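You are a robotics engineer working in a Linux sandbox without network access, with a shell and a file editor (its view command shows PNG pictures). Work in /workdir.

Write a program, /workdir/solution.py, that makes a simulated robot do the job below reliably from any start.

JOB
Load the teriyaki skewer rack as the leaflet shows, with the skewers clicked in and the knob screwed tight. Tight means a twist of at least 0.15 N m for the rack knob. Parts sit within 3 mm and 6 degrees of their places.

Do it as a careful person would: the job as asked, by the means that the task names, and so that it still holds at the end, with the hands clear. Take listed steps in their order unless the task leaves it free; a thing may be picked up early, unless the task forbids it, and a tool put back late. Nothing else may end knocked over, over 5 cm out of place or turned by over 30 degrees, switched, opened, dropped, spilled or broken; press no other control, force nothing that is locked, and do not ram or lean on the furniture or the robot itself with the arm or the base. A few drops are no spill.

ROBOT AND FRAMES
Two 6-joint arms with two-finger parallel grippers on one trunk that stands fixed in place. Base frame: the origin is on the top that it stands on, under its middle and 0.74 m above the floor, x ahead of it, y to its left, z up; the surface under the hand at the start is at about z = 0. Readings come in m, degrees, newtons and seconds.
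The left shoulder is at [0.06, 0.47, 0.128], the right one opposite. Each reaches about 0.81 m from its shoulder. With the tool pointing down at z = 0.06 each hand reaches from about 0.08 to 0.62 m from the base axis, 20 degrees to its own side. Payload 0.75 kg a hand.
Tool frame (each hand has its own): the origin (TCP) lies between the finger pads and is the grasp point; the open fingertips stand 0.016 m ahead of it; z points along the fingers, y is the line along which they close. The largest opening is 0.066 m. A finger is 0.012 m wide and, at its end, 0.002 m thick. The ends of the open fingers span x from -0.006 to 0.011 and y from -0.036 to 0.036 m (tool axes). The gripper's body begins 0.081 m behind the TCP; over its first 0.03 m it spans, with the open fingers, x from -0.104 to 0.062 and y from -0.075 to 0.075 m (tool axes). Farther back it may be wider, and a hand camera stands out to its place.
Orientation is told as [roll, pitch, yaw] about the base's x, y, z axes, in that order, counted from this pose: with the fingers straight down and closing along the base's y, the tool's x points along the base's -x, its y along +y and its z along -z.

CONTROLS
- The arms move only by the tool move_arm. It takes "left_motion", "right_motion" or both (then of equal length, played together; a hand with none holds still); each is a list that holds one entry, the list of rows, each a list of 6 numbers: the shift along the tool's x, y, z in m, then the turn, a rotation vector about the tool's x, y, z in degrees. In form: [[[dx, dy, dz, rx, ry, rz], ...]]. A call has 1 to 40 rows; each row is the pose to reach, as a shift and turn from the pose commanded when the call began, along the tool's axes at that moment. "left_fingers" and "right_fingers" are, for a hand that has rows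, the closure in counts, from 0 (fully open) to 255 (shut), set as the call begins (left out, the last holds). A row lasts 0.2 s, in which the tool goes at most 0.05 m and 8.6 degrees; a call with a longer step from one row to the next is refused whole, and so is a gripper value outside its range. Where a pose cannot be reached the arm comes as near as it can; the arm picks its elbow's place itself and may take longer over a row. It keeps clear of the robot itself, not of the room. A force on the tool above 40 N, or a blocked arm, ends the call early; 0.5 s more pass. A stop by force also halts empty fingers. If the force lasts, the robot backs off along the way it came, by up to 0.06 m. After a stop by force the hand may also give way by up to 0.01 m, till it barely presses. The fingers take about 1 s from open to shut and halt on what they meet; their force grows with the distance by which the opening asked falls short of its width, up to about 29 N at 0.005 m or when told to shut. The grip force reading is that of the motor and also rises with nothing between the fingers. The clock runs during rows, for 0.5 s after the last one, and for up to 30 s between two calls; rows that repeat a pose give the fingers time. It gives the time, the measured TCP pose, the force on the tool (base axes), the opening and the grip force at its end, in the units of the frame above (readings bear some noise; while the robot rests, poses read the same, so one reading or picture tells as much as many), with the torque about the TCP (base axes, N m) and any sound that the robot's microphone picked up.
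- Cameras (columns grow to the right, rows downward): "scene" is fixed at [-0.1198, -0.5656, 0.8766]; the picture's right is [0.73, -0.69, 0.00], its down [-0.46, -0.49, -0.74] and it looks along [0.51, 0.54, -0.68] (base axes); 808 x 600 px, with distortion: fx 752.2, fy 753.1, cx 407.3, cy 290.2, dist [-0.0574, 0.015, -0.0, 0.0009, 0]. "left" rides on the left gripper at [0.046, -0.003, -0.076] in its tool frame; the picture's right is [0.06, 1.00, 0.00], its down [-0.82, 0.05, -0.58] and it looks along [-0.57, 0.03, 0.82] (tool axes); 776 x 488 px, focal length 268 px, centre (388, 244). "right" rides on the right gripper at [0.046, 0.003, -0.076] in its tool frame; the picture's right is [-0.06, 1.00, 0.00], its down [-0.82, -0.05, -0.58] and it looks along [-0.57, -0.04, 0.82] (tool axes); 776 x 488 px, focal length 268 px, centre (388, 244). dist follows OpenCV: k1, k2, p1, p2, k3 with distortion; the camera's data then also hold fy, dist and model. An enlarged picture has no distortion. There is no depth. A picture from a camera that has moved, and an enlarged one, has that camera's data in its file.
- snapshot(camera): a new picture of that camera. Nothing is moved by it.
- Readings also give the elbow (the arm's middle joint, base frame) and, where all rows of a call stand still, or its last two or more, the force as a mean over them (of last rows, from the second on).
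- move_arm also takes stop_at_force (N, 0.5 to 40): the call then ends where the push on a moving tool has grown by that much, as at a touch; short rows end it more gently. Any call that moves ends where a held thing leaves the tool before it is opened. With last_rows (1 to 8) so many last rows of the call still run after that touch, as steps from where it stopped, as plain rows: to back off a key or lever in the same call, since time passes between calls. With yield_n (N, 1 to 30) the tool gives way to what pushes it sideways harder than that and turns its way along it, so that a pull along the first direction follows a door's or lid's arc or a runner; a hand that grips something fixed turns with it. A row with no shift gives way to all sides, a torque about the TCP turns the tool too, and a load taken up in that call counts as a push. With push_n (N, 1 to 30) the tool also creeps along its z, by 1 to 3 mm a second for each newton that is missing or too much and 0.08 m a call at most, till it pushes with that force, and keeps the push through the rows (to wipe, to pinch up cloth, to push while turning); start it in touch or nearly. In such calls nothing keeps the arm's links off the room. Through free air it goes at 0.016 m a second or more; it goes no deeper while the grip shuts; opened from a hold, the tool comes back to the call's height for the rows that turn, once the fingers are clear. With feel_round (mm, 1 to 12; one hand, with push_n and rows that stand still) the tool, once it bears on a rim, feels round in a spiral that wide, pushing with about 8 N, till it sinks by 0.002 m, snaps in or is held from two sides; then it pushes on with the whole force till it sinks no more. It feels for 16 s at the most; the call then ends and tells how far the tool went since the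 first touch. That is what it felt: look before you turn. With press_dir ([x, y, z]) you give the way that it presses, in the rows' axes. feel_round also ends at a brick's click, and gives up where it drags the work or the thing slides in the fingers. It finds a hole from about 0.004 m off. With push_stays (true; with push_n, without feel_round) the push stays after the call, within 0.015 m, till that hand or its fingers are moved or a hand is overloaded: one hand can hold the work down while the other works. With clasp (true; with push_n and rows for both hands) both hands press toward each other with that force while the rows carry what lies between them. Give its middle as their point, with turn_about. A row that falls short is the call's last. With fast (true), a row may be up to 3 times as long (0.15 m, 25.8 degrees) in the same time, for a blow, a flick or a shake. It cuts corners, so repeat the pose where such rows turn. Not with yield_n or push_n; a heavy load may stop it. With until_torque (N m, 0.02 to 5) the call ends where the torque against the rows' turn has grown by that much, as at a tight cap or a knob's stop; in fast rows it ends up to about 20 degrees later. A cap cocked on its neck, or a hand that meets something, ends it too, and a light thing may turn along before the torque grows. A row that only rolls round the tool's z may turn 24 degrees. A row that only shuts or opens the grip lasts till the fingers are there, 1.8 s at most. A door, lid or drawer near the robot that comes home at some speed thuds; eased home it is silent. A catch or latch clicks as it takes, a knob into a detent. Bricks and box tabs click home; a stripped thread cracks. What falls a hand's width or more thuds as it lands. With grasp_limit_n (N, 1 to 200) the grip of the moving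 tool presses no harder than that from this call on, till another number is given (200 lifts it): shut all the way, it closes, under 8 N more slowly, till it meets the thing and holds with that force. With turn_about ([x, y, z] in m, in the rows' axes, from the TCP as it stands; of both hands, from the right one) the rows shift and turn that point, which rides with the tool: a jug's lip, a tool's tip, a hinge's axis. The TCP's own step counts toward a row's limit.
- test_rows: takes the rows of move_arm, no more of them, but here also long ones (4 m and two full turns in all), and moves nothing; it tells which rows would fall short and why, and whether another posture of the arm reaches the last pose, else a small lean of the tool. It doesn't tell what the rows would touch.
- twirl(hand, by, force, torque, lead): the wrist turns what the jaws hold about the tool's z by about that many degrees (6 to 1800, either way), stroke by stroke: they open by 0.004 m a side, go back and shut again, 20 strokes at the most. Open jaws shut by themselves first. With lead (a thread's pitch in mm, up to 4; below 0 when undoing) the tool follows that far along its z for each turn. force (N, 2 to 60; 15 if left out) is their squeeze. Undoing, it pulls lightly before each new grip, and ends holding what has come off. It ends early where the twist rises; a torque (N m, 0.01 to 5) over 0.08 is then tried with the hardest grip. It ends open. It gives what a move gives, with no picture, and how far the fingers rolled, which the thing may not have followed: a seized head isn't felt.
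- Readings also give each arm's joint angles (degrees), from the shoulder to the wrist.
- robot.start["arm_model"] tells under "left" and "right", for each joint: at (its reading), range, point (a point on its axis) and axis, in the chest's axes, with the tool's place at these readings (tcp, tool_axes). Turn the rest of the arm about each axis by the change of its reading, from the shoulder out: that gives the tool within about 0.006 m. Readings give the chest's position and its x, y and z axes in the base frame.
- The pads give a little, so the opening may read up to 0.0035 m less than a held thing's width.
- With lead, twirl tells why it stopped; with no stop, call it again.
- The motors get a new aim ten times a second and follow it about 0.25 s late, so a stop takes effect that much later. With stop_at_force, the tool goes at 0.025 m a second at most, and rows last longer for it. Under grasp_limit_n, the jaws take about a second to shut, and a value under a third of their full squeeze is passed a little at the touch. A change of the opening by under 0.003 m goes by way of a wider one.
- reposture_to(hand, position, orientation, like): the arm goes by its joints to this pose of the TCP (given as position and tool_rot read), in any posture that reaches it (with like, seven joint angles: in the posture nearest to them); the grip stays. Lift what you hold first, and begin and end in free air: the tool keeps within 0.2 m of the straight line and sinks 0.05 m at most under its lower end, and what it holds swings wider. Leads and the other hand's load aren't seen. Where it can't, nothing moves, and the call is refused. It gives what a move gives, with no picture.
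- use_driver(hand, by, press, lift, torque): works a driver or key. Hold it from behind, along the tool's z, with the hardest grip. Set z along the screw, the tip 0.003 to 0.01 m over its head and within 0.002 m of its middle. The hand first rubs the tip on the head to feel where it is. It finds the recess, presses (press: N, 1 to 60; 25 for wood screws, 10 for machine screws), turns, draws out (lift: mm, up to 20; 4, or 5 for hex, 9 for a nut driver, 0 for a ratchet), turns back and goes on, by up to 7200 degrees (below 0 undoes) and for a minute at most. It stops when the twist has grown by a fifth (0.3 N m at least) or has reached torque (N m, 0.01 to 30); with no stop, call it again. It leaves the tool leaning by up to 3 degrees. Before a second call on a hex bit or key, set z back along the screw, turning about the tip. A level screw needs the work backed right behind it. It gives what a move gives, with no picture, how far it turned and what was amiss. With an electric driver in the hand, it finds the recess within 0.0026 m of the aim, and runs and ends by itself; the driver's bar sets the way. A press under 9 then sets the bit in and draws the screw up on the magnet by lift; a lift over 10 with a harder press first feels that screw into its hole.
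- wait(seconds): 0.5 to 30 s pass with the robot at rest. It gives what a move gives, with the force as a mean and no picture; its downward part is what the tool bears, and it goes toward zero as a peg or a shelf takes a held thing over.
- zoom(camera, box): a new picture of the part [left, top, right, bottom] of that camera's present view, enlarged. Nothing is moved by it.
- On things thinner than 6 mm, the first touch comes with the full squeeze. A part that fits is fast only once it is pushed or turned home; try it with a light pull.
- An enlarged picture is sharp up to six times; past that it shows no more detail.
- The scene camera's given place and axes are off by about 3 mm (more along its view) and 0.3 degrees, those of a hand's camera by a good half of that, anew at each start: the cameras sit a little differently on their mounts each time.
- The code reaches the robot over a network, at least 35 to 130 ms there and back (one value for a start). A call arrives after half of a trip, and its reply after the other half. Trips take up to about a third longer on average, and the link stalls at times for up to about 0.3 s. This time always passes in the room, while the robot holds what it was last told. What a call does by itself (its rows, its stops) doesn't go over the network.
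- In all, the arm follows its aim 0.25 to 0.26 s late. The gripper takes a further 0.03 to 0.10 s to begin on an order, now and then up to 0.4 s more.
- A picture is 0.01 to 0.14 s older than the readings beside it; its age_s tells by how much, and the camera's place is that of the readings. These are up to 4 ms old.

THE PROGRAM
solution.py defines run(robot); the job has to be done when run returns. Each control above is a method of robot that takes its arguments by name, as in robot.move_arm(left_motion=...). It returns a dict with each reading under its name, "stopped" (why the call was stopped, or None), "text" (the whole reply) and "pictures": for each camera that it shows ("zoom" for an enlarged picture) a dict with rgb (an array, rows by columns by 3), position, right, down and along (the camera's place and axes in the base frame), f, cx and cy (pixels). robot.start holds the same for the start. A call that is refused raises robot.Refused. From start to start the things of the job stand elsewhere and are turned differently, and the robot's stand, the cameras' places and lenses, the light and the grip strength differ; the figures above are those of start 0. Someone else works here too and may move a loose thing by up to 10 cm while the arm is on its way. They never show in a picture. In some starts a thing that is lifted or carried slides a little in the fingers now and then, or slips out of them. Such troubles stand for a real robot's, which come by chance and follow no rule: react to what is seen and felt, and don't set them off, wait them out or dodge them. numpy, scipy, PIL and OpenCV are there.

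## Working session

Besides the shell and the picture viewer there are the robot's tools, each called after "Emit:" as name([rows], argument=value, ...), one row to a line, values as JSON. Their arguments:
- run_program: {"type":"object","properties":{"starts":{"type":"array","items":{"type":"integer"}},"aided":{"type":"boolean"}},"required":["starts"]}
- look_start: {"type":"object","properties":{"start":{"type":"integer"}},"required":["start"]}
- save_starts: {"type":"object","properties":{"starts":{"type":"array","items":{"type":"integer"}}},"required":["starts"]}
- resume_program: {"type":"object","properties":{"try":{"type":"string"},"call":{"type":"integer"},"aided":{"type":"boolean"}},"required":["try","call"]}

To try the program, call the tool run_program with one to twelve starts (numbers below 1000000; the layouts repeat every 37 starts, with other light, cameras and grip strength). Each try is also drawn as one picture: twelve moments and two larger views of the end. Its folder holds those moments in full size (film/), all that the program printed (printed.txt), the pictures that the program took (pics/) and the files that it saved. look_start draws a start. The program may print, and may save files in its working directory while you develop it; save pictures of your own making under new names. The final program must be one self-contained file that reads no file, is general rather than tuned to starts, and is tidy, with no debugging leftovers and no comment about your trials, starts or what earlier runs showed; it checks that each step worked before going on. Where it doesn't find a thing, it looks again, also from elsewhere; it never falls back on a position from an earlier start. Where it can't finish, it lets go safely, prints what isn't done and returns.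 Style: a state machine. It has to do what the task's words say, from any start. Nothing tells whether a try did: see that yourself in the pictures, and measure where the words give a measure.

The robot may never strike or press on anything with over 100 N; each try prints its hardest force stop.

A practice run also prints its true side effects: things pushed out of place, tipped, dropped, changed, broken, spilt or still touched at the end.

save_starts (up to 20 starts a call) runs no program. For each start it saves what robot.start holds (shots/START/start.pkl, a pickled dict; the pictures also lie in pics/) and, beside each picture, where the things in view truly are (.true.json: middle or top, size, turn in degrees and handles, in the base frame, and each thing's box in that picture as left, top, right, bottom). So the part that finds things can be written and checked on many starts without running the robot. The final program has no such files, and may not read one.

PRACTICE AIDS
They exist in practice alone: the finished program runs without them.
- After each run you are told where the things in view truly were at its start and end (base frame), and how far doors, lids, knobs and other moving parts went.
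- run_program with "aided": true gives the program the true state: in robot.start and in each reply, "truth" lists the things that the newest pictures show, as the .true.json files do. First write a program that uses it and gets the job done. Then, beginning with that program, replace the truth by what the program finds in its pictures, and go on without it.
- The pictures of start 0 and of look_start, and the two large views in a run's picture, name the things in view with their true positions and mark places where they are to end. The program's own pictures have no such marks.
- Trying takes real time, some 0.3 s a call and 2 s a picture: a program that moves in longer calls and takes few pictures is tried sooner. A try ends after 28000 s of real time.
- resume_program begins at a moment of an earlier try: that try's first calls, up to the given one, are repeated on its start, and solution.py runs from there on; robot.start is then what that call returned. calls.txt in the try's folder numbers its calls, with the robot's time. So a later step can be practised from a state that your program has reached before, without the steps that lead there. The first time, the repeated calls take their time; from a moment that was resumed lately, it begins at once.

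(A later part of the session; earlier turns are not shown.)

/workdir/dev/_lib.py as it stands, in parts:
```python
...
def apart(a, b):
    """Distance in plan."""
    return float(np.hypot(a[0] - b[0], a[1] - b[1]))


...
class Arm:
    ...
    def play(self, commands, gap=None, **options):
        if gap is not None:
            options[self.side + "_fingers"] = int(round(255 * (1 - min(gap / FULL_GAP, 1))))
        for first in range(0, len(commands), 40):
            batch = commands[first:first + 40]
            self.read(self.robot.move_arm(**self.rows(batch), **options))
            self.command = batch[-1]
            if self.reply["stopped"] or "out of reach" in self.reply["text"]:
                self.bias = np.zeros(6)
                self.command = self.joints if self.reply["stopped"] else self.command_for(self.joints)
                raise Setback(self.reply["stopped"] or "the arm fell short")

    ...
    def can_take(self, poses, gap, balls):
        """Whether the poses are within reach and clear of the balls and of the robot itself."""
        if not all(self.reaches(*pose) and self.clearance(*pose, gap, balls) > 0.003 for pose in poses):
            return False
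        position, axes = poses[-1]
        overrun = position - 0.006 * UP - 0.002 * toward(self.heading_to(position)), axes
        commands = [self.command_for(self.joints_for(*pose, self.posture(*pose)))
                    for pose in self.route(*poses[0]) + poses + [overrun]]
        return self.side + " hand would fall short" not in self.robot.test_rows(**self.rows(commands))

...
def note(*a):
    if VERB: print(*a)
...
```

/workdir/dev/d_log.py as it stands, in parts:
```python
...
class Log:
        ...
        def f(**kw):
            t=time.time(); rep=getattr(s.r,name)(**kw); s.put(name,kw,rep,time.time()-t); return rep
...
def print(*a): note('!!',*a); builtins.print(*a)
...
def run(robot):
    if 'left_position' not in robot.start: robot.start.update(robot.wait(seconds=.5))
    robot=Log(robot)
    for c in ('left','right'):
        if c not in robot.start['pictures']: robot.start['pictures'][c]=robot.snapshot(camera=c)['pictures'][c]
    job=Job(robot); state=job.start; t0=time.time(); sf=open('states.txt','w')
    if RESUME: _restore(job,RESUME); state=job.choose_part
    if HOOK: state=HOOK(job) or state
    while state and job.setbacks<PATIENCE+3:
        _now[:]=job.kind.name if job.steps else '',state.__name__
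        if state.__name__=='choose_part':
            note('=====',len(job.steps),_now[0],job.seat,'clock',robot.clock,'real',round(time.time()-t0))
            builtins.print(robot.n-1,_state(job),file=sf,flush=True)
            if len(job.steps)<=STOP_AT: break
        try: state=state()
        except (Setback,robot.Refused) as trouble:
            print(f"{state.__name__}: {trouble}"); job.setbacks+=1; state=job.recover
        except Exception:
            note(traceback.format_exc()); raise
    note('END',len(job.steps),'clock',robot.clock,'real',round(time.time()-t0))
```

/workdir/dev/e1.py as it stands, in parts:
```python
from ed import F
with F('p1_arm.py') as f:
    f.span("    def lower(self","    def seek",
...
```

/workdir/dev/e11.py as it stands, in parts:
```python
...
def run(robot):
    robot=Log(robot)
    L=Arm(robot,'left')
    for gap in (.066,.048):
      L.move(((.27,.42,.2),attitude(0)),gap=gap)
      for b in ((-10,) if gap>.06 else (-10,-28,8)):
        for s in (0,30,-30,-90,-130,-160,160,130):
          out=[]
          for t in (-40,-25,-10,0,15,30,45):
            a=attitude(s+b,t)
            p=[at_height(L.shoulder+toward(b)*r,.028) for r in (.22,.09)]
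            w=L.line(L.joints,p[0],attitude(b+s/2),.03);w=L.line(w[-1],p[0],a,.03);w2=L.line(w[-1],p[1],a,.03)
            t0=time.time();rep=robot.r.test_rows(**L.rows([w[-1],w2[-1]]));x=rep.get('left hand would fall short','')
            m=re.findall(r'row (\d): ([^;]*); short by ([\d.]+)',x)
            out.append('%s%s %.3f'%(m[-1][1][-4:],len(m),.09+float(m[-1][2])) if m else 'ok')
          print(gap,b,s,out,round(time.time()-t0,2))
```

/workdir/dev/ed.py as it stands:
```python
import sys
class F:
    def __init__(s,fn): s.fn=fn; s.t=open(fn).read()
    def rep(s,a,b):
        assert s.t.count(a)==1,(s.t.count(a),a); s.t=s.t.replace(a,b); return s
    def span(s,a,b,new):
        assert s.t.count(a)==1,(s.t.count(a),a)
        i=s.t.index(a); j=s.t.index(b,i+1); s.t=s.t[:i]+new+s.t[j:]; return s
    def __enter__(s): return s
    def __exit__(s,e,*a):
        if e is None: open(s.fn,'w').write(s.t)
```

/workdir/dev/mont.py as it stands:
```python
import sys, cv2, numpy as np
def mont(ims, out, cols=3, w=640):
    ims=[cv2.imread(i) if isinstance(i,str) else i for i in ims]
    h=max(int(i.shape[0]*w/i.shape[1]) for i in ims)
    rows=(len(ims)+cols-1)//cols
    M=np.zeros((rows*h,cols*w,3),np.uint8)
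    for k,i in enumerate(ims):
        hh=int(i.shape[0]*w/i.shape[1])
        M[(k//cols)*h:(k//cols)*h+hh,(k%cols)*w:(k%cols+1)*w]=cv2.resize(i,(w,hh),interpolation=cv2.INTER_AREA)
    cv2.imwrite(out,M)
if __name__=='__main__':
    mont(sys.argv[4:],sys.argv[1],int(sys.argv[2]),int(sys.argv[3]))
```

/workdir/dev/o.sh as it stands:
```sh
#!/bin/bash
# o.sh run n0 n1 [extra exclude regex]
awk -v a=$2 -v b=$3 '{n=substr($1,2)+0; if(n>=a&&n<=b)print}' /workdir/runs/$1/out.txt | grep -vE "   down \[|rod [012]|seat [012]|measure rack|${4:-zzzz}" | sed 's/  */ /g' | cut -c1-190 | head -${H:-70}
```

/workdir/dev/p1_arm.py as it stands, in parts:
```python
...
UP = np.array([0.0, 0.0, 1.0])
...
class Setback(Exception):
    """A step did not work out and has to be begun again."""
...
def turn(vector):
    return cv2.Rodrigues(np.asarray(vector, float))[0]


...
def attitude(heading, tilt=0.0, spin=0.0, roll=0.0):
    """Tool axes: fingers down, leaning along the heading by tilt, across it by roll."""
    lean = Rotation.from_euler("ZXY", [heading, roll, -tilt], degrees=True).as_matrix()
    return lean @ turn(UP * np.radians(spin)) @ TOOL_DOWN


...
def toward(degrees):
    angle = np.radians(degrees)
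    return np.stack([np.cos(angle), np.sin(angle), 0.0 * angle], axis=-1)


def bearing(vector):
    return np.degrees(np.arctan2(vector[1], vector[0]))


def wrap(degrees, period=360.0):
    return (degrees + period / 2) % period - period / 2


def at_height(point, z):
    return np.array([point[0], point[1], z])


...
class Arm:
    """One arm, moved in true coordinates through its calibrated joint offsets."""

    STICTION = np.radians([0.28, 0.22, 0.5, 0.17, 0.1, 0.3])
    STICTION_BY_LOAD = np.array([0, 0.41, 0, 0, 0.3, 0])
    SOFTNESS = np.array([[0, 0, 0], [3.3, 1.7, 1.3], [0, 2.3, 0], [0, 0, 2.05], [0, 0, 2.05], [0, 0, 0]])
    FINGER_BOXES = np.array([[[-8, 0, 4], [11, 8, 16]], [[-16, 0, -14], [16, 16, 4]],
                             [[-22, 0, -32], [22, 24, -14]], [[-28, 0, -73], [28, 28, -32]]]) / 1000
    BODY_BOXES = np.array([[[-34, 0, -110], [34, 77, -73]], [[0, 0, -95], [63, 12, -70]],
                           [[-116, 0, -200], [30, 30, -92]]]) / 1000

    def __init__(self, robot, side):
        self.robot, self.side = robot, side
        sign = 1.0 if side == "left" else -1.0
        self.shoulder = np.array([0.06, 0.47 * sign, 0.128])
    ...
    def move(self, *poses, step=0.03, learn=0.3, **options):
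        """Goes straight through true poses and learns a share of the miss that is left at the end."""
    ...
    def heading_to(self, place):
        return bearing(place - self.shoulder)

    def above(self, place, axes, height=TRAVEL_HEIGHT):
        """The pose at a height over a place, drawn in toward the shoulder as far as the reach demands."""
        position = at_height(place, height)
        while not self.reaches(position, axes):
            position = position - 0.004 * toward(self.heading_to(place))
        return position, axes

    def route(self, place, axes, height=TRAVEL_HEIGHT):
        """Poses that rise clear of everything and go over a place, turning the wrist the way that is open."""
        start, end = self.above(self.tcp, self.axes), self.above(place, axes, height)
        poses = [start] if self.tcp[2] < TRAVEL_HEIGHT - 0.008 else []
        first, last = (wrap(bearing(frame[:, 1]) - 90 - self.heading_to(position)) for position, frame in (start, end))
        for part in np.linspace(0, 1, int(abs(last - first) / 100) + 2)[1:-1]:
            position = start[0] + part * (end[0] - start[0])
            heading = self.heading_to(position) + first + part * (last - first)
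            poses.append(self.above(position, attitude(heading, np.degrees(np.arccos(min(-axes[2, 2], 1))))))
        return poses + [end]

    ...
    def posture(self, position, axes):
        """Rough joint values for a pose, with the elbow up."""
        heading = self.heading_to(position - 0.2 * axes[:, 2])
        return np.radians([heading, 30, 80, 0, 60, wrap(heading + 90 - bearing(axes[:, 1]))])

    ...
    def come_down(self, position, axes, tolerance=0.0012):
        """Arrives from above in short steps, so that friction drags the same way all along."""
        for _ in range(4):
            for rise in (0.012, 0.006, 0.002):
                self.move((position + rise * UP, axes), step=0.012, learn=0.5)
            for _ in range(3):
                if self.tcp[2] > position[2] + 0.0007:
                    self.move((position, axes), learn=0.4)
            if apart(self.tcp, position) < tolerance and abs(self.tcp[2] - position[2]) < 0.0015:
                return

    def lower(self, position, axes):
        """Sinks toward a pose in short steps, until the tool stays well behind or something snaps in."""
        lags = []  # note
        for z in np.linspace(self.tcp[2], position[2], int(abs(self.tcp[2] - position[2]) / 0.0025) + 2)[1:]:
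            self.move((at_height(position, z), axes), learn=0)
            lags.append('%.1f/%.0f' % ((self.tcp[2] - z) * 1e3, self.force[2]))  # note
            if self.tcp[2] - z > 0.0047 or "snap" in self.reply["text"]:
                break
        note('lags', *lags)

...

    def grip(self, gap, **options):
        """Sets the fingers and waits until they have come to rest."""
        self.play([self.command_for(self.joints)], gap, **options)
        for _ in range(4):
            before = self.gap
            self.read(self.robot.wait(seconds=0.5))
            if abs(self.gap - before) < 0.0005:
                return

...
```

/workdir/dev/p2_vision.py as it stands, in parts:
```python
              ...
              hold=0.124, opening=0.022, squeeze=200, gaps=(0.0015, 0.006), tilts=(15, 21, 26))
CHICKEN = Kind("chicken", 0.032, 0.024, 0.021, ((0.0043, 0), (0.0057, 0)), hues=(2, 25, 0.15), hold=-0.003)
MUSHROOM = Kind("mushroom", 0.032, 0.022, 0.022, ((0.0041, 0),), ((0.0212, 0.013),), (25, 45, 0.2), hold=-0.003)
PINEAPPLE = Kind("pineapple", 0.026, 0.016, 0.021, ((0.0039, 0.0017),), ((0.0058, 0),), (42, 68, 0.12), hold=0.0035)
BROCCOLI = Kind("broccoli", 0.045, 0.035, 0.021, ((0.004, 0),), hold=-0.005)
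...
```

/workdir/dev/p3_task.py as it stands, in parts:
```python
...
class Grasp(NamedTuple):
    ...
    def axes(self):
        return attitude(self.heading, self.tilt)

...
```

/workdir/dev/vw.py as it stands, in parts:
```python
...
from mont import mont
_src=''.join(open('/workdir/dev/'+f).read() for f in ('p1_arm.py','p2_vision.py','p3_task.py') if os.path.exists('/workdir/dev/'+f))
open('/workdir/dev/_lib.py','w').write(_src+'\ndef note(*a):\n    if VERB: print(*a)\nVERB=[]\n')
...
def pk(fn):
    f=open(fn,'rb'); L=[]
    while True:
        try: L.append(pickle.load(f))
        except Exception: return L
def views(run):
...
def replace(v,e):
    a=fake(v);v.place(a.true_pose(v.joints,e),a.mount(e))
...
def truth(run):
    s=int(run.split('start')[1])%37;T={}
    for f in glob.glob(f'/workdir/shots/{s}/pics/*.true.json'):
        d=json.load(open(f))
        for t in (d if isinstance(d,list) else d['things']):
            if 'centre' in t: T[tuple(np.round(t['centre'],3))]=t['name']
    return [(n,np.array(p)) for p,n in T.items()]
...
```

View /workdir/start0/pics/000_scene.png

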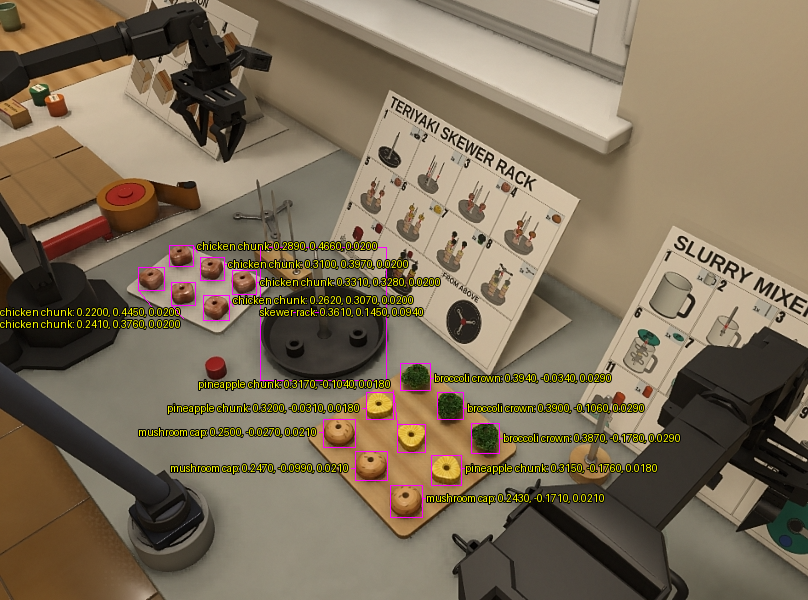

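```bash
cd /workdir/dev && cat > t6.py <<'E'
from vw import *
for r in sorted(glob.glob('/workdir/runs/0*/log.pkl')):
    L=pk(r)
    for i,(n,name,kw,d,dt) in enumerate(L):
        if d.get('stopped') and 'left the' in str(d['stopped']):
            side='left' if 'left_motion' in kw else 'right'
            j=max(k for k in range(i) if L[k][2].get(side+'_fingers')==255) if any(L[k][2].get(side+'_fingers')==255 for k in range(i)) else 0
            print(r.split('/')[3],n,side,'from',np.array(L[j][3][side+'_position'])*1e3,'at',np.array(d[side+'_position'])*1e3,'dt',round(d['clock']-L[j][3]['clock'],1),'gap',L[i-1][3][side+'_finger_gap'])
E
python t6.py; grep -h "truth broc" ../runs/029_start3/out.txt | tail -3; python - <<'E'
import sys; sys.path.insert(0,'/workdir/dev')
from vw import *
L=pk('/workdir/runs/029_start3/log.pkl')
for n,name,kw,d,dt in L[::-1]:
    if d.get('truth') and any(t.get('tilt',0)>10 for t in d['truth']):
        print(n,[t for t in d['truth'] if t.get('tilt',0)>10]);break
E
```

```text
015_start0 26 left from [361.7 145.3 198. ] at [354.6 166.7 196.3] dt 28.1 gap 0.0206
[957]    truth broccoli crown [425.  98. 224.] [ 5.11 -7.67 11.37] tilt 0 yaw 173
[1031]    truth broccoli crown [411. -95.  29.] [5.58 2.2  8.52] tilt 0 yaw 120
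[1078]    truth broccoli crown [ 403. -167.   29.] [ 1.3   6.35 10.47] tilt 0 yaw 122
1147 [{'name': 'broccoli crown', 'centre': [0.293, -0.06, 0.028], 'size': [0.039, 0.044, 0.038], 'yaw': 33.0, 'tilt': 57, 'foot_top_z': [-0.006, 0.062]}, {'name': 'broccoli crown', 'centre': [0.216, 0.054, 0.016], 'size': [0.039, 0.044, 0.038], 'yaw': 81.0, 'tilt': 77, 'foot_top_z': [-0.017, 0.048]}]Traceback (most recent call last):
  File "/workdir/dev/t6.py", line 8, in <module>
    print(r.split('/')[3],n,side,'from',np.array(L[j][3][side+'_position'])*1e3,'at',np.array(d[side+'_position'])*1e3,'dt',round(d['clock']-L[j][3]['clock'],1),'gap',L[i-1][3][side+'_finger_gap'])
                                                                                                                                                                       ~~~~~~~~~^^^^^^^^^^^^^^^^^^^^
KeyError: 'left_finger_gap'
```

```bash
cd /workdir/dev && sed -i "s/,'gap',L\[i-1\]\[3\]\[side+'_finger_gap'\])/)/" t6.py && python t6.py; grep -h "slid\|left the" ../runs/029*/printed.txt | sort | uniq -c
```

```text
015_start0 26 left from [361.7 145.3 198. ] at [354.6 166.7 196.3] dt 28.1
023_start0 471 left from [ 240.  -172.3   30. ] at [ 241.9 -172.7   82. ] dt 3.4
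024_start0 901 left from [479.1 469.8  22.4] at [476.7 470.6 189. ] dt 5.3
029_start3 1036 right from [ 414.7 -100.7   34.2] at [287.8 -21.5  60.9] dt 12.6
029_start3 1104 right from [ 404.2 -172.4   35.9] at [277.8 -28.5  24.9] dt 34.8
      1 ferry: stopped in row 2 (right hand): the held thing left the tool; the commanded pose is now the measured one
      1 ferry: stopped in row 5 (right hand): the held thing left the tool; the commanded pose is now the measured one
      1 seat_knob: the knob has slid in the fingers
      6 thread: the chicken has slid in the fingers
```

```bash
cd /workdir/dev && grep -n "!!" ../runs/029_start41/out.txt ../runs/029_start7/out.txt | cut -c1-170 | head -24; python - <<'E'
from vw import *
import collections
L=pk('/workdir/runs/029_start41/log.pkl')
print([ (j['range']) for j in L[0][3]['arm_model']['left']['joints']] if 'joints' in L[0][3]['arm_model']['left'] else L[0][3]['arm_model']['left'].keys())
C=collections.Counter()
for n,name,kw,d,dt in L:
    if name=='test_rows' and 'left hand would fall short' in d:
        t=str(d['left hand would fall short'])
        k=re.sub(r'[\d.]+','#',t)[:110]
        if C[k]==0: print(n,len(kw['left_motion'][0]),t[:330])
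        C[k]+=1
print(C.values())
E
```

```text
../runs/029_start41/out.txt:243:[638] !! search: no chicken is to be seen
../runs/029_start41/out.txt:261:[835] !! choose_part: no chicken is within reach
../runs/029_start41/out.txt:285:[878] !! search: no chicken is to be seen
../runs/029_start41/out.txt:310:[927] !! approach: the chicken is not where it was
../runs/029_start7/out.txt:74:[243] !! thread: the chicken has slid in the fingers
../runs/029_start7/out.txt:260:[666] !! search: no chicken is to be seen
../runs/029_start7/out.txt:282:[841] !! approach: the arm fell short
../runs/029_start7/out.txt:306:[884] !! search: no chicken is to be seen
../runs/029_start7/out.txt:330:[928] !! search: no chicken is to be seen
dict_keys(['at', 'range', 'point', 'axis', 'slides', 'tcp', 'tool_axes'])
211 6 row 6 (row 6: the arm would meet the robot's body; short by 0.004 m and 0.0 degrees; no clear posture reaches the last pose from here; it does with the tool turned by [-3.0, 15.0, -2.0] degrees about the base axes)
213 6 row 5, 6 (row 5: the arm would meet the robot's body; short by 0.026 m and 0.0 degrees; no clear posture reaches the last pose from here; it does with the tool turned by [7.0, 29.0, -4.0] degrees about the base axes)
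214 6 row 3, 5, 6 (row 3: the arm would meet the robot's body; short by 0.005 m and 0.0 degrees; no clear posture reaches the last pose from here; it does with the tool turned by [-9.0, 29.0, 1.0] degrees about the base axes)
215 6 row 2, 3, 4, 5, 6 (row 2: the arm would meet the robot's body; short by 0.017 m and 0.0 degrees; no clear posture reaches the last pose from here)
672 6 row 3, 4, 5, 6 (row 3: the arm would meet the robot's body; short by 0.034 m and 0.0 degrees; no clear posture reaches the last pose from here)
680 7 row 2, 3, 4, 5, 6, 7 (row 2: joint 6 at its end (1 is at the shoulder); short by 0.009 m and 30.0 degrees; no clear posture reaches the last pose from here; it does with the tool turned by [-13.0, 7.0, 4.0] degrees about the base axes)
681 7 row 3 (row 3: joint 6 at its end (1 is at the shoulder); short by 0.1 m and 1.0 degrees; another posture of the arm reaches the last pose)
694 7 row 2, 3, 4, 5, 6, 7 (row 2: joint 6 at its end (1 is at the shoulder); short by 0.01 m and 28.0 degrees; another posture of the arm reaches the last pose)
709 7 row 2, 3 (row 2: joint 6 at its end (1 is at the shoulder); short by 0.004 m and 2.0 degrees; another posture of the arm reaches the last pose)
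713 6 row 1, 2, 3, 4, 5, 6 (row 1: the arm can't take that pose from this posture; short by 0.029 m and 9.0 degrees; no clear posture reaches the last pose from here)
dict_values([2, 16, 33, 59, 29, 2, 7, 10, 5, 3])
```

```bash
cd /workdir/dev && python - <<'E'
from vw import *
L=pk('/workdir/runs/029_start41/log.pkl')
print(L[0][3]['arm_model']['left']['range'])
last=None
for n,name,kw,d,dt in L[660:712]:
    if name=='move_arm': last=d
    if name=='test_rows':
        if last is not None and 'left_joint angles' in last: print('at',last['left_joint angles'],last['left_position']); last=None
        t=str(d.get('left hand would fall short','OK'))
        print(n,len(kw['left_motion'][0]),re.sub(r'; (no clear|another).*','',t).replace("the arm would meet the robot's",'').replace('(1 is at the shoulder)','')[:90])
E
```

```text
[[-175.0, 175.0], [-104.0, 70.0], [0.0, 0.0], [2.0, 178.0], [-175.0, 175.0], [-105.0, 126.0], [-175.0, 175.0]]
at [41.2, -32.7, 0.0, 113.8, -2.7, 99.0, -3.0] [0.2046, 0.3559, 0.2593]
668 4 OK
669 6 row 5, 6 (row 5:  body; short by 0.023 m and 0.0 degrees
670 6 row 3, 5, 6 (row 3:  body; short by 0.033 m and 1.0 degrees
671 6 row 2, 3, 4, 5, 6 (row 2:  body; short by 0.017 m and 0.0 degrees
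672 6 row 3, 4, 5, 6 (row 3:  body; short by 0.034 m and 0.0 degrees
673 6 row 2, 3, 4, 5, 6 (row 2:  body; short by 0.02 m and 0.0 degrees
674 6 row 3, 4, 5, 6 (row 3:  body; short by 0.033 m and 0.0 degrees
675 6 row 2, 3, 4, 5, 6 (row 2:  body; short by 0.021 m and 0.0 degrees
676 7 row 4, 5, 6, 7 (row 4:  body; short by 0.026 m and 0.0 degrees
677 7 row 3, 4, 5, 6, 7 (row 3:  body; short by 0.017 m and 0.0 degrees
678 7 row 4, 5, 6, 7 (row 4:  body; short by 0.012 m and 0.0 degrees
679 7 row 3, 4, 5, 6, 7 (row 3:  body; short by 0.013 m and 0.0 degrees
680 7 row 2, 3, 4, 5, 6, 7 (row 2: joint 6 at its end ; short by 0.009 m and 30.0 degrees
681 7 row 3 (row 3: joint 6 at its end ; short by 0.1 m and 1.0 degrees
682 4 OK
683 6 row 3, 5, 6 (row 3:  body; short by 0.044 m and 2.0 degrees
684 6 row 3, 5, 6 (row 3:  body; short by 0.051 m and 1.0 degrees
685 6 row 2, 3, 4, 5, 6 (row 2:  body; short by 0.021 m and 0.0 degrees
686 6 row 3, 4, 5, 6 (row 3:  body; short by 0.037 m and 0.0 degrees
687 6 row 2, 3, 4, 5, 6 (row 2:  body; short by 0.037 m and 0.0 degrees
688 6 row 3, 4, 5, 6 (row 3:  body; short by 0.037 m and 0.0 degrees
689 6 row 2, 3, 4, 5, 6 (row 2:  body; short by 0.032 m and 0.0 degrees
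690 7 row 4, 5, 6, 7 (row 4:  body; short by 0.026 m and 0.0 degrees
691 7 row 3, 4, 5, 6, 7 (row 3:  body; short by 0.021 m and 0.0 degrees
692 7 row 5, 6, 7 (row 5:  body; short by 0.034 m and 0.0 degrees
693 7 row 3, 5, 6, 7 (row 3:  body; short by 0.012 m and 0.0 degrees
694 7 row 2, 3, 4, 5, 6, 7 (row 2: joint 6 at its end ; short by 0.01 m and 28.0 degrees
695 7 row 3 (row 3: joint 6 at its end ; short by 0.132 m and 2.0 degrees
696 4 OK
697 6 row 2, 3, 4, 5, 6 (row 2:  body; short by 0.019 m and 0.0 degrees
698 6 row 2, 3, 4, 5, 6 (row 2:  body; short by 0.025 m and 0.0 degrees
699 6 row 2, 3, 4, 5, 6 (row 2:  body; short by 0.084 m and 1.0 degrees
700 6 row 3, 4, 5, 6 (row 3:  body; short by 0.051 m and 0.0 degrees
701 6 row 2, 3, 4, 5, 6 (row 2:  body; short by 0.073 m and 0.0 degrees
702 6 row 3, 4, 5, 6 (row 3:  body; short by 0.041 m and 0.0 degrees
703 6 row 2, 3, 4, 5, 6 (row 2:  body; short by 0.036 m and 0.0 degrees
704 7 row 4, 5, 6, 7 (row 4:  body; short by 0.025 m and 0.0 degrees
705 7 row 3, 4, 5, 6, 7 (row 3:  body; short by 0.024 m and 0.0 degrees
706 7 row 5, 6, 7 (row 5:  body; short by 0.031 m and 0.0 degrees
707 7 row 5, 6, 7 (row 5:  body; short by 0.007 m and 0.0 degrees
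708 7 row 2, 3, 4, 5, 6, 7 (row 2: joint 6 at its end ; short by 0.009 m and 27.0 degrees
709 7 row 2, 3 (row 2: joint 6 at its end ; short by 0.004 m and 2.0 degrees
710 4 OK
711 6 row 2, 3, 4, 5, 6 (row 2:  body; short by 0.08 m and 0.0 degrees
```

```bash
cd /workdir/dev && cat > t7.py <<'E'
from vw import *
for r in sorted(glob.glob('/workdir/runs/0[23]*/log.pkl')):
    L=pk(r); c=None; pos={}
    for n,name,kw,d,dt in L:
        for s in('left','right'):
            if s+'_position' in d: pos[s]=np.array(d[s+'_position']); ck=d['clock']
        for t in d.get('truth') or []:
            if t['name']=='skewer rack' and 'centre' in t:
                p=np.array(t['centre'])
                if c is not None and apart(p,c)>.004: print(r.split('/')[3],ln,n,'clock',lck,ck,c*1e3,p*1e3,ly,t['yaw'],'hand',lp*1e3,pos['left']*1e3)
                c=p;ln=n;ly=t['yaw'];lp=pos['left'];lck=ck
E
python t7.py; grep -h "over socket" -A3 ../runs/029_start{1,3,7}/out.txt | grep "lags\|in socket" | cut -c1-170 | head -12
```

```text
[126] lags 0.3/3 -2.0/2 0.3/-2 -0.2/2 -0.9/2 0.2/1 -1.4/1 0.7/2 1.8/7
[126] in socket [ 1.07 -0.51  1.85] [ 1.6 -2.5  7.3]
[172] lags -0.3/2 1.6/2 -1.0/-1 0.1/3 1.3/2 0.5/2 1.9/2 0.2/2 1.1/-0
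[172] in socket [ 0.4  -0.52  1.26] [ 3.1 -4.2 -0.4]
[224] lags 0.3/2 2.9/0 1.1/3 0.8/3 0.7/2 1.2/2 -0.4/1 0.4/2 2.4/4 3.6/8
[224] in socket [0.93 0.31 1.35] [-0.1  1.2  7.9]
[108] lags -1.5/3 0.8/3 -2.4/2 0.6/-3 -1.3/3 1.1/-2 0.6/2 1.6/2 1.7/2 2.0/5
[108] in socket [ 0.22  1.   -0.3 ] [ 0.5 -0.4  5.3]
[151] lags -1.4/1 0.1/2 0.1/1 0.2/2 0.5/1 -1.4/0 0.6/0 0.1/1 0.4/2 1.6/6
[151] in socket [ 0.47  0.32 -0.69] [0.3 0.5 5.9]
[195] lags -0.4/2 0.9/5 0.2/1 1.1/2 0.6/3 -1.1/2 0.5/1 -0.6/1 1.7/4 3.2/10
[195] in socket [ 1.18  0.17 -0.96] [ 0.   0.2 10.2]
```

```bash
cd /workdir/dev && python - <<'E'
from vw import *
for r in ['020_start41','029_start41','029_start1','029_start2','029_start3','029_start7','029_start121','020_start44','020_start111','020_start120','020_start149']:
    L=pk(f'/workdir/runs/{r}/log.pkl')
    seq=[(n,tuple(np.round(np.array(t['centre'][:2])*1e3))) for n,name,kw,d,dt in L for t in d.get('truth') or [] if t['name']=='skewer rack' and 'centre' in t]
    print(r,seq[:1],seq[-1:],[p[:2]*1e3 for n,p in truth(r) if 'rack' in n])
E
grep -h "\] rack" ../runs/020_start41/out.txt ../runs/029_start41/out.txt | head; grep -h '!!' ../runs/020_start41/out.txt | head -5; ls ../runs/029_start41
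```

```text
020_start41 [] [] [array([361., 145.])]
029_start41 [(0, (np.float64(361.0), np.float64(145.0)))] [(932, (np.float64(361.0), np.float64(145.0)))] [array([361., 145.])]
029_start1 [(0, (np.float64(379.0), np.float64(95.0)))] [(1235, (np.float64(379.0), np.float64(95.0)))] [array([379.,  95.])]
029_start2 [(0, (np.float64(360.0), np.float64(144.0)))] [(381, (np.float64(360.0), np.float64(144.0)))] [array([360., 144.])]
029_start3 [(0, (np.float64(391.0), np.float64(146.0)))] [(1147, (np.float64(391.0), np.float64(146.0)))] [array([391., 146.])]
029_start7 [(0, (np.float64(361.0), np.float64(145.0)))] [(933, (np.float64(361.0), np.float64(145.0)))] [array([361., 145.])]
029_start121 [(0, (np.float64(361.0), np.float64(145.0)))] [(1702, (np.float64(361.0), np.float64(145.0)))] [array([361., 145.])]
020_start44 [] [] [array([361., 145.])]
020_start111 [] [] [array([361., 145.])]
020_start120 [] [] [array([376., 135.])]
020_start149 [] [] [array([379.,  95.])]
[72] rack [358.46 137.92  29.03] -0.79 3.53
[649] rack [358.13 138.01  30.61] -1.14 0.85
[845] rack [358.48 137.99  29.55] -1.12 0.84
[889] rack [358.73 138.02  29.14] -1.24 0.91
calls.txt
film
film.png
log.pkl
out.txt
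pics
printed.txt
solution.py
states.txt
views.pkl
```

```bash
cd /workdir/dev && sed -i "s#0\[23\]\*#0[01]*#" t7.py && python t7.py | head; ls ../runs | grep 41; head -c 600 ../runs/020_start41/printed.txt
```

```text
016_start41
020_start41
029_start41
```

View /workdir/runs/020_start41/film.png

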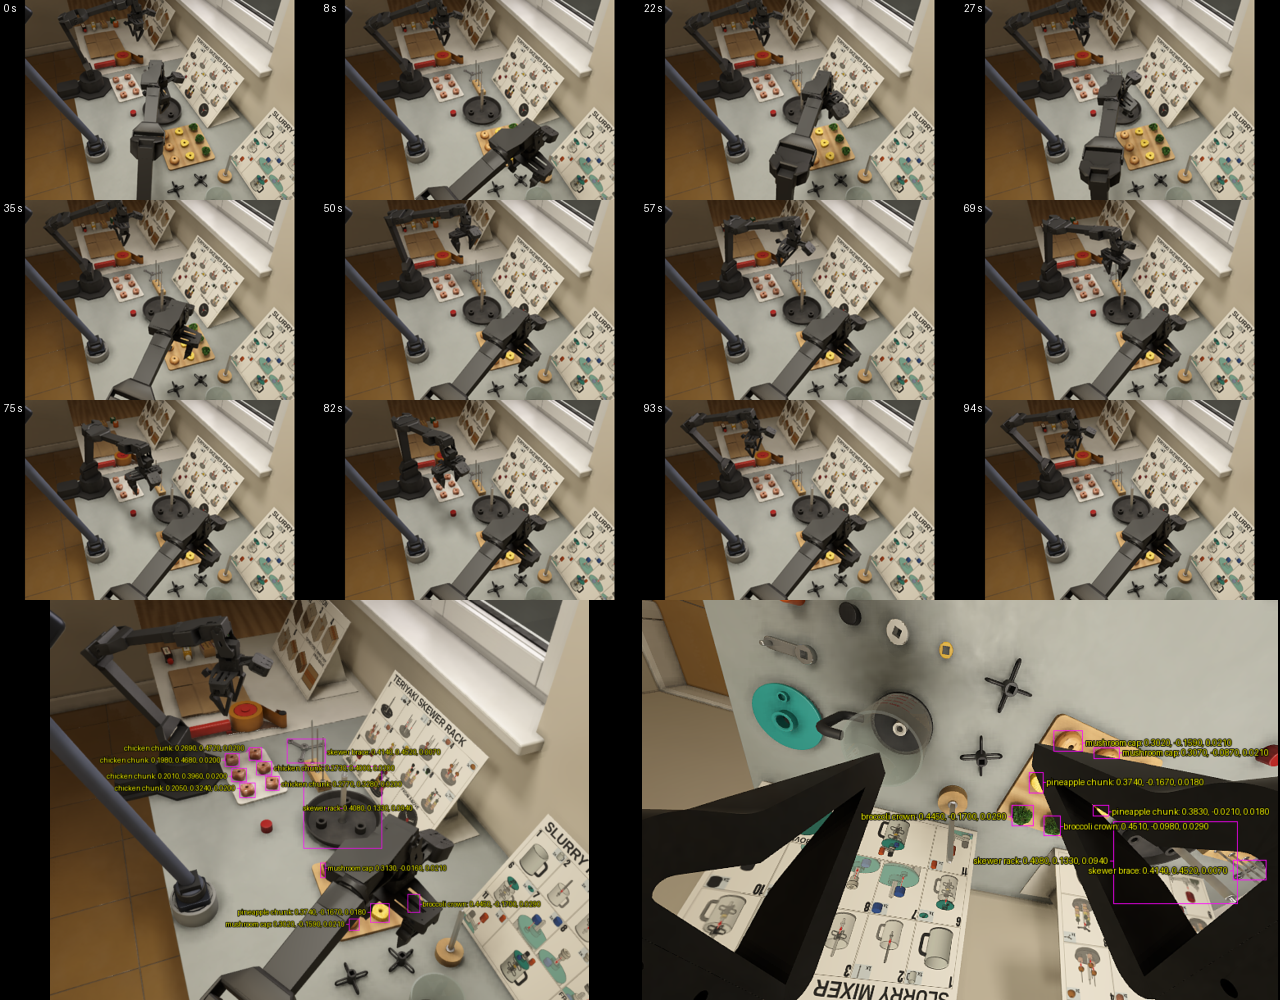

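```bash
cd /workdir/dev && cp p1_arm.py /tmp/p1_029.py && cp p2_vision.py /tmp/p2_029.py && cp p3_task.py /tmp/p3_029.py && python - <<'E'
from ed import F
with F('p1_arm.py') as f:
    f.rep('''            heading = self.heading_to(position) + first + part * (last - first)
            poses.append(self.above(position, attitude(heading, np.degrees(np.arccos(min(-axes[2, 2], 1))))))
''','''            heading = self.heading_to(position) + first + part * (last - first)
            poses.append(self.above(position, turn(UP * np.radians(heading - heading_of(axes))) @ axes))
''')
    f.rep('(wrap(bearing(frame[:, 1]) - 90 - self.heading_to(position)) for','(wrap(heading_of(frame) - self.heading_to(position)) for')
    f.rep('wrap(heading + 90 - bearing(axes[:, 1]))','wrap(heading - heading_of(axes))')
    f.rep('''def wrap(degrees''','''def heading_of(axes):
    return bearing(axes[:, 1]) - 90


def wrap(degrees''')
    f.rep('''                self.move((position + rise * UP, axes), step=0.012, learn=0.5)
''','''                self.move((position + rise * UP, axes), step=0.012, learn=0.5)
                if self.force[2] > 15:
                    raise Setback("the hand has met something")
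''')
    f.span('    def lower(','    def grip(','''    def lower(self, position, axes, push=11.0):
        """Sinks toward a pose in short steps, until the tool bears on something or something snaps in."""
        lags = []  # note
        for z in np.linspace(self.tcp[2], position[2], int(abs(self.tcp[2] - position[2]) / 0.0022) + 2)[1:]:
            self.move((at_height(position, z), axes), learn=0)
            lags.append('%.1f/%.0f' % ((self.tcp[2] - z) * 1e3, self.force[2]))  # note
            if max(self.force[2], self.STIFFNESS * (self.tcp[2] - z)) > push or self.heard_snap():
                break
        note('lags', *lags)

    def heard_snap(self):
        return "snap" in self.reply["text"]

    def probe(self, entry, axes, depth, spacing, tries):
        """Lets the held part down at an entry, then ever farther round it, until it goes in by the depth."""
        for count in range(tries):
            place = entry + spacing * np.sqrt(count) * toward(137.5 * count)
            self.come_down(place + 0.005 * UP, axes, tolerance=0.0009)
            self.lower(place - (depth + 0.007) * UP, axes)
            note('probe', count, (self.tcp - entry) * 1e3, self.force)
            if self.tcp[2] < entry[2] - depth or self.heard_snap():
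                return True
        return False

''')
    f.rep('''    FINGER_BOXES =''','''    STIFFNESS = 2300.0      # N/m, downward, with the hand over the rack
    FINGER_BOXES =''')
with F('p2_vision.py') as f:
    f.rep('((0.0043, 0), (0.0057, 0))','((0.0041, 0.0005), (0.0055, -0.0015))')
    f.rep('(25, 45, 0.2)','(25, 40, 0.2)')
    f.rep('(42, 68, 0.12)','(43, 68, 0.12)')
E
grep -h "seek\|stud top" ../runs/028_start0/out.txt ../runs/029_start121/out.txt ../runs/027_start0/out.txt | sed 's/  */ /g' | head -24
```

```text
[31] seek 0 [ 0.04 -0.61 5.4 ] [ 3.1 -4.2 1.3]
[32] seek 50 [ 0.05 -0.22 1.92] [-2.6 1.3 0. ]
[33] seek 100 [ 0.34 0.18 -1.2 ] [ 4.8 -7.4 1. ]
[78] stud top [0.24 0.21 4.73] [ 2.3 -1.4 1.5]
[86] seek 0 [ 0.88 0.62 -5.01] [ 1.7 -2.4 2.9]
[1331] seek 0 [ 0.4 -0.6 -5.49] [ 6.4 -6.3 -0.3]
[1386] stud top [ 2.23 1.06 -7.03] [ 3.3 -2.7 12.7]
[1412] seek 0 [ 0.08 -0.24 9.3 ] [ 0.8 -2.2 16.6]
[1413] seek 50 [ 0.08 -0.34 9.41] [-5.5 4.5 6.1]
[1414] seek 100 [ 0.18 -0.24 9.4 ] [-1.6 0.3 10. ]
[1415] seek 150 [ 0.18 -0.14 9.31] [ 2.9 -3. 14.3]
[1416] seek 200 [ 0.07 -0.14 9.39] [ 0. 0.5 10.7]
[1417] seek 250 [-0.04 -0.04 9.38] [ 1.2 0. 10.8]
[1418] seek 300 [-0.13 -0.13 9.38] [-3.8 5.5 5.5]
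[1419] seek 350 [-0.03 -0.33 9.39] [-5.4 6. 5.7]
[1420] seek 400 [ 0.18 -0.44 9.31] [-2.3 0.1 13.9]
[1421] seek 450 [ 0.18 -0.34 9.31] [ 3.3 -3.4 15.1]
[1422] seek 500 [ 0.28 -0.24 9.31] [ 0.6 -1.4 12.7]
[1423] seek 550 [-0.14 -0.04 9.41] [ 7.1 -5.7 9.6]
[1424] seek 600 [-0.14 -0.13 9.38] [-2.5 5.2 4.7]
[1425] seek 650 [-0.24 -0.23 9.38] [-1.5 3.6 8.9]
[1426] seek 700 [ 0.07 -0.53 9.37] [-6.4 7.6 5.2]
[1427] seek 750 [ 0.18 -0.63 9.29] [-0.4 -1.1 15.3]
[1428] seek 800 [ 0.28 -0.63 9.41] [ 0.4 -2.8 14.5]
```

```bash
cd /workdir/dev && H=60 ./o.sh 029_start121 1325 1702 "seek [1-9]|seen|tops|truth"
```

```text
[1331] lags -0.8/2 -1.3/0 -0.8/0 1.5/2 1.2/1 -1.8/2 0.5/-0
[1331] seek 0 [ 0.4 -0.6 -5.49] [ 6.4 -6.3 -0.3]
[1340] lags 2.5/1 1.4/1 1.5/3 0.2/2 1.3/2 -0.4/2 1.0/7 3.4/10 5.9/13
[1340] spider [ 0.13 -0.34 -1.66] [ 0.6 -2.8 13. ]
[1348] measure spider [363.66 144.95 179.26] [0.34 0.33] 0.13
[1348] measure spider [363.67 144.99 178.9 ] [0.4 0.37] 0.1
[1348] hub [-0.19 0.95 -1.88]
[1348] ===== 1 knob None clock 1816.9 real 1662
[1350] grasp left [158.99 128.03 22. ] 0 0
[1357] measure knob [160.25 128.94 21.97] [0.47 0.43] 0.09
[1357] measure knob [160.39 128.21 21.43] [0.47 0.43] 0.11
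[1362] at grasp [ 0.73 0.81 -0.11] [ 0.7 -1.5 2.2]
[1367] held [-1.32 -0. 1.04] [-2.48 1.61 -0.01] 0.56 0.0283
[1386] lags 0.9/2 -0.1/3 -0.3/2 1.5/4 3.1/7 0.6/7 2.8/6 5.0/13
[1386] stud top [ 2.23 1.06 -7.03] [ 3.3 -2.7 12.7]
[1412] lags 2.4/6 4.7/17
[1412] seek 0 [ 0.08 -0.24 9.3 ] [ 0.8 -2.2 16.6]
[1441] !! seat_knob: the knob does not find the stud
[1453] lags -0.5/1 -0.6/1 -1.7/2 0.9/3 2.8/13 4.8/16
[1453] set down [ 0.5 -1.38 -0.13]
[1463] rack [365.1 144.29 33.04] 1.49 1.07
[1467] measure spider [363.75 144.77 178.92] [0.32 0.34] 0.1
[1467] measure spider [363.72 144.8 178.38] [0.4 0.4] 0.02
[1467] hub [-1.38 0.5 -2.66]
[1467] ===== 1 knob None clock 1964.0 real 1927
[1469] grasp left [160.39 128.21 21.43] 0 0
[1476] measure knob [160.91 129.32 21.16] [0.47 0.43] 0.24
[1476] measure knob [160.8 129.14 21.8 ] [0.51 0.46] 0.07
[1481] at grasp [-0.67 0.08 -0.08] [0.3 0. 2. ]
[1486] held [-0.78 0. 0.89] [0.27 1.47 0. ] 0.48 0.0282
[1496] lags -0.4/7 2.1/4 4.4/10 6.9/9
[1496] stud top [0.2 0.33 2.21] [-1.3 1.1 8.9]
[1514] lags -0.6/2 1.5/2 3.6/10 5.7/14
[1514] seek 0 [0.32 0.08 2.83] [ 2.7 -2.7 13.6]
[1543] !! seat_knob: the knob does not find the stud
[1555] lags -0.8/3 -0.3/2 0.2/6 2.7/10 4.6/16 6.8/19
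[1555] set down [ 0.56 -1.26 2.08]
[1565] rack [365.37 144.12 32.88] 1.41 1.12
[1569] measure spider [363.5 144.86 179.39] [0.33 0.31] 0.05
[1569] measure spider [363.48 144.89 179.05] [0.37 0.37] 0.12
[1569] hub [-1.89 0.77 -1.83]
[1569] ===== 1 knob None clock 2093.8 real 2117
[1571] grasp left [160.8 129.14 21.8 ] 0 50
[1578] measure knob [161.77 128.85 21.36] [0.55 0.46] 0.01
[1578] measure knob [161.16 128.7 23.59] [0.57 0.49] 0.22
[1583] at grasp [ 0.82 -0.25 -0.07] [0. 1.5 0.1]
[1588] held [ 0.78 -0. 1.01] [0.3 1.45 0. ] 0.45 0.0289
[1597] lags 1.1/3 1.4/3 3.6/7 5.8/10
[1597] stud top [-0.07 0.09 0.7 ] [ 2. 0.8 10.2]
[1604] lags 0.8/1 3.2/12 5.6/13
[1604] seek 0 [0.35 0.44 3.03] [ 1.6 -1.7 12.6]
[1633] !! seat_knob: the knob does not find the stud
[1650] lags -1.6/1 0.3/1 -0.6/1 0.1/0 2.0/9 4.4/14 6.7/20
[1650] set down [ 0.84 -1.49 -0.42]
[1660] rack [365.23 143.99 32.94] 1.63 1.1
[1664] measure spider [363.6 144.84 179.18] [0.32 0.34] 0.01
[1664] measure spider [363.61 144.91 178.9 ] [0.37 0.39] 0.02
[1664] hub [-1.61 0.92 -2.03]
[1664] ===== 1 knob None clock 2213.7 real 2288
[1666] grasp left [161.16 128.7 23.59] 0 -50
```

```bash
cd /workdir/dev && python - <<'E'
from vw import *
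for r in ['024_start0','029_start41','029_start1','029_start2','029_start3','029_start7','029_start121']:
    V={v['n']:v for v in pk(f'/workdir/runs/{r}/views.pkl')}
    D={}
    for l in open(f'/workdir/runs/{r}/out.txt'):
        m=re.match(r'\[(\d+)\] held \[(.*?)\] \[(.*?)\]',l)
        if m and int(m[1]) in V:
            v=V[int(m[1])]; a=np.array(m[2].split(),float)+np.array(m[3].split(),float)
            if v['side']=='left' and v['state']!='pick': D.setdefault(v['kind'],[]).append(a[1]); e=v['errors']
    print(r,{k[:4]:round(float(np.median(x)),1) for k,x in D.items()},e[6:9]*1e3,np.degrees(e[9:12]))
E
```

```text
Traceback (most recent call last):
  File "<stdin>", line 10, in <module>
NameError: name 'e' is not defined. Did you mean: 're'?
```

```bash
cd /workdir/dev && python - <<'E'
from vw import *
for r in ['029_start41','029_start1','029_start2','029_start3','029_start7','029_start121']:
    V={v['n']:v for v in pk(f'/workdir/runs/{r}/views.pkl')}
    D={}
    for l in open(f'/workdir/runs/{r}/out.txt'):
        m=re.match(r'\[(\d+)\] held \[(.*?)\] \[(.*?)\]',l)
        if m and int(m[1]) in V:
            v=V[int(m[1])]; a=np.array(m[2].split(),float)+np.array(m[3].split(),float)
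            if v['side']=='left' and v['state']!='pick': D.setdefault(v['kind'],[]).append(a[1]); e=v['errors']
    print(r,{k[:4]:round(float(np.median(x)),1) for k,x in D.items()},e[6:9]*1e3,np.degrees(e[9:12]))
E
grep -h "held" ../runs/028_start0/out.txt | head -3
```

```text
029_start41 {'skew': -1.2, 'chic': -1.0, 'mush': -1.1} [-1.96 -0.74  0.74] [-0.04  0.06 -0.01]
029_start1 {'skew': 0.9, 'chic': 1.3, 'mush': 1.1, 'pine': 0.9} [ 4.58  1.26 -2.09] [-0.04 -0.08 -0.03]
029_start2 {'skew': 0.5} [-0.32 -1.24  0.25] [-0.03 -0.02 -0.01]
029_start3 {'skew': -0.1, 'chic': -0.0, 'mush': 0.0, 'pine': 0.5, 'broc': -0.7} [ 1.91 -0.79  1.14] [0.05 0.06 0.02]
029_start7 {'skew': 1.6, 'chic': 1.8, 'mush': 1.7} [-0.73  0.32  1.05] [ 0.07 -0.09 -0.01]
029_start121 {'skew': 1.7, 'chic': 1.4, 'mush': 1.4, 'pine': 1.6, 'broc': 1.2, 'spid': 2.0, 'knob': 1.5} [-1.2   1.94  0.73] [-0.02  0.11 -0.04]
[22] held [-1.36 -0.    9.07] [ 0.68 -0.56  0.  ] 0.33 0.0232
[72] held [0.71 0.   1.17] [ 0.31 -0.79  0.  ] 0.55 0.0286
```

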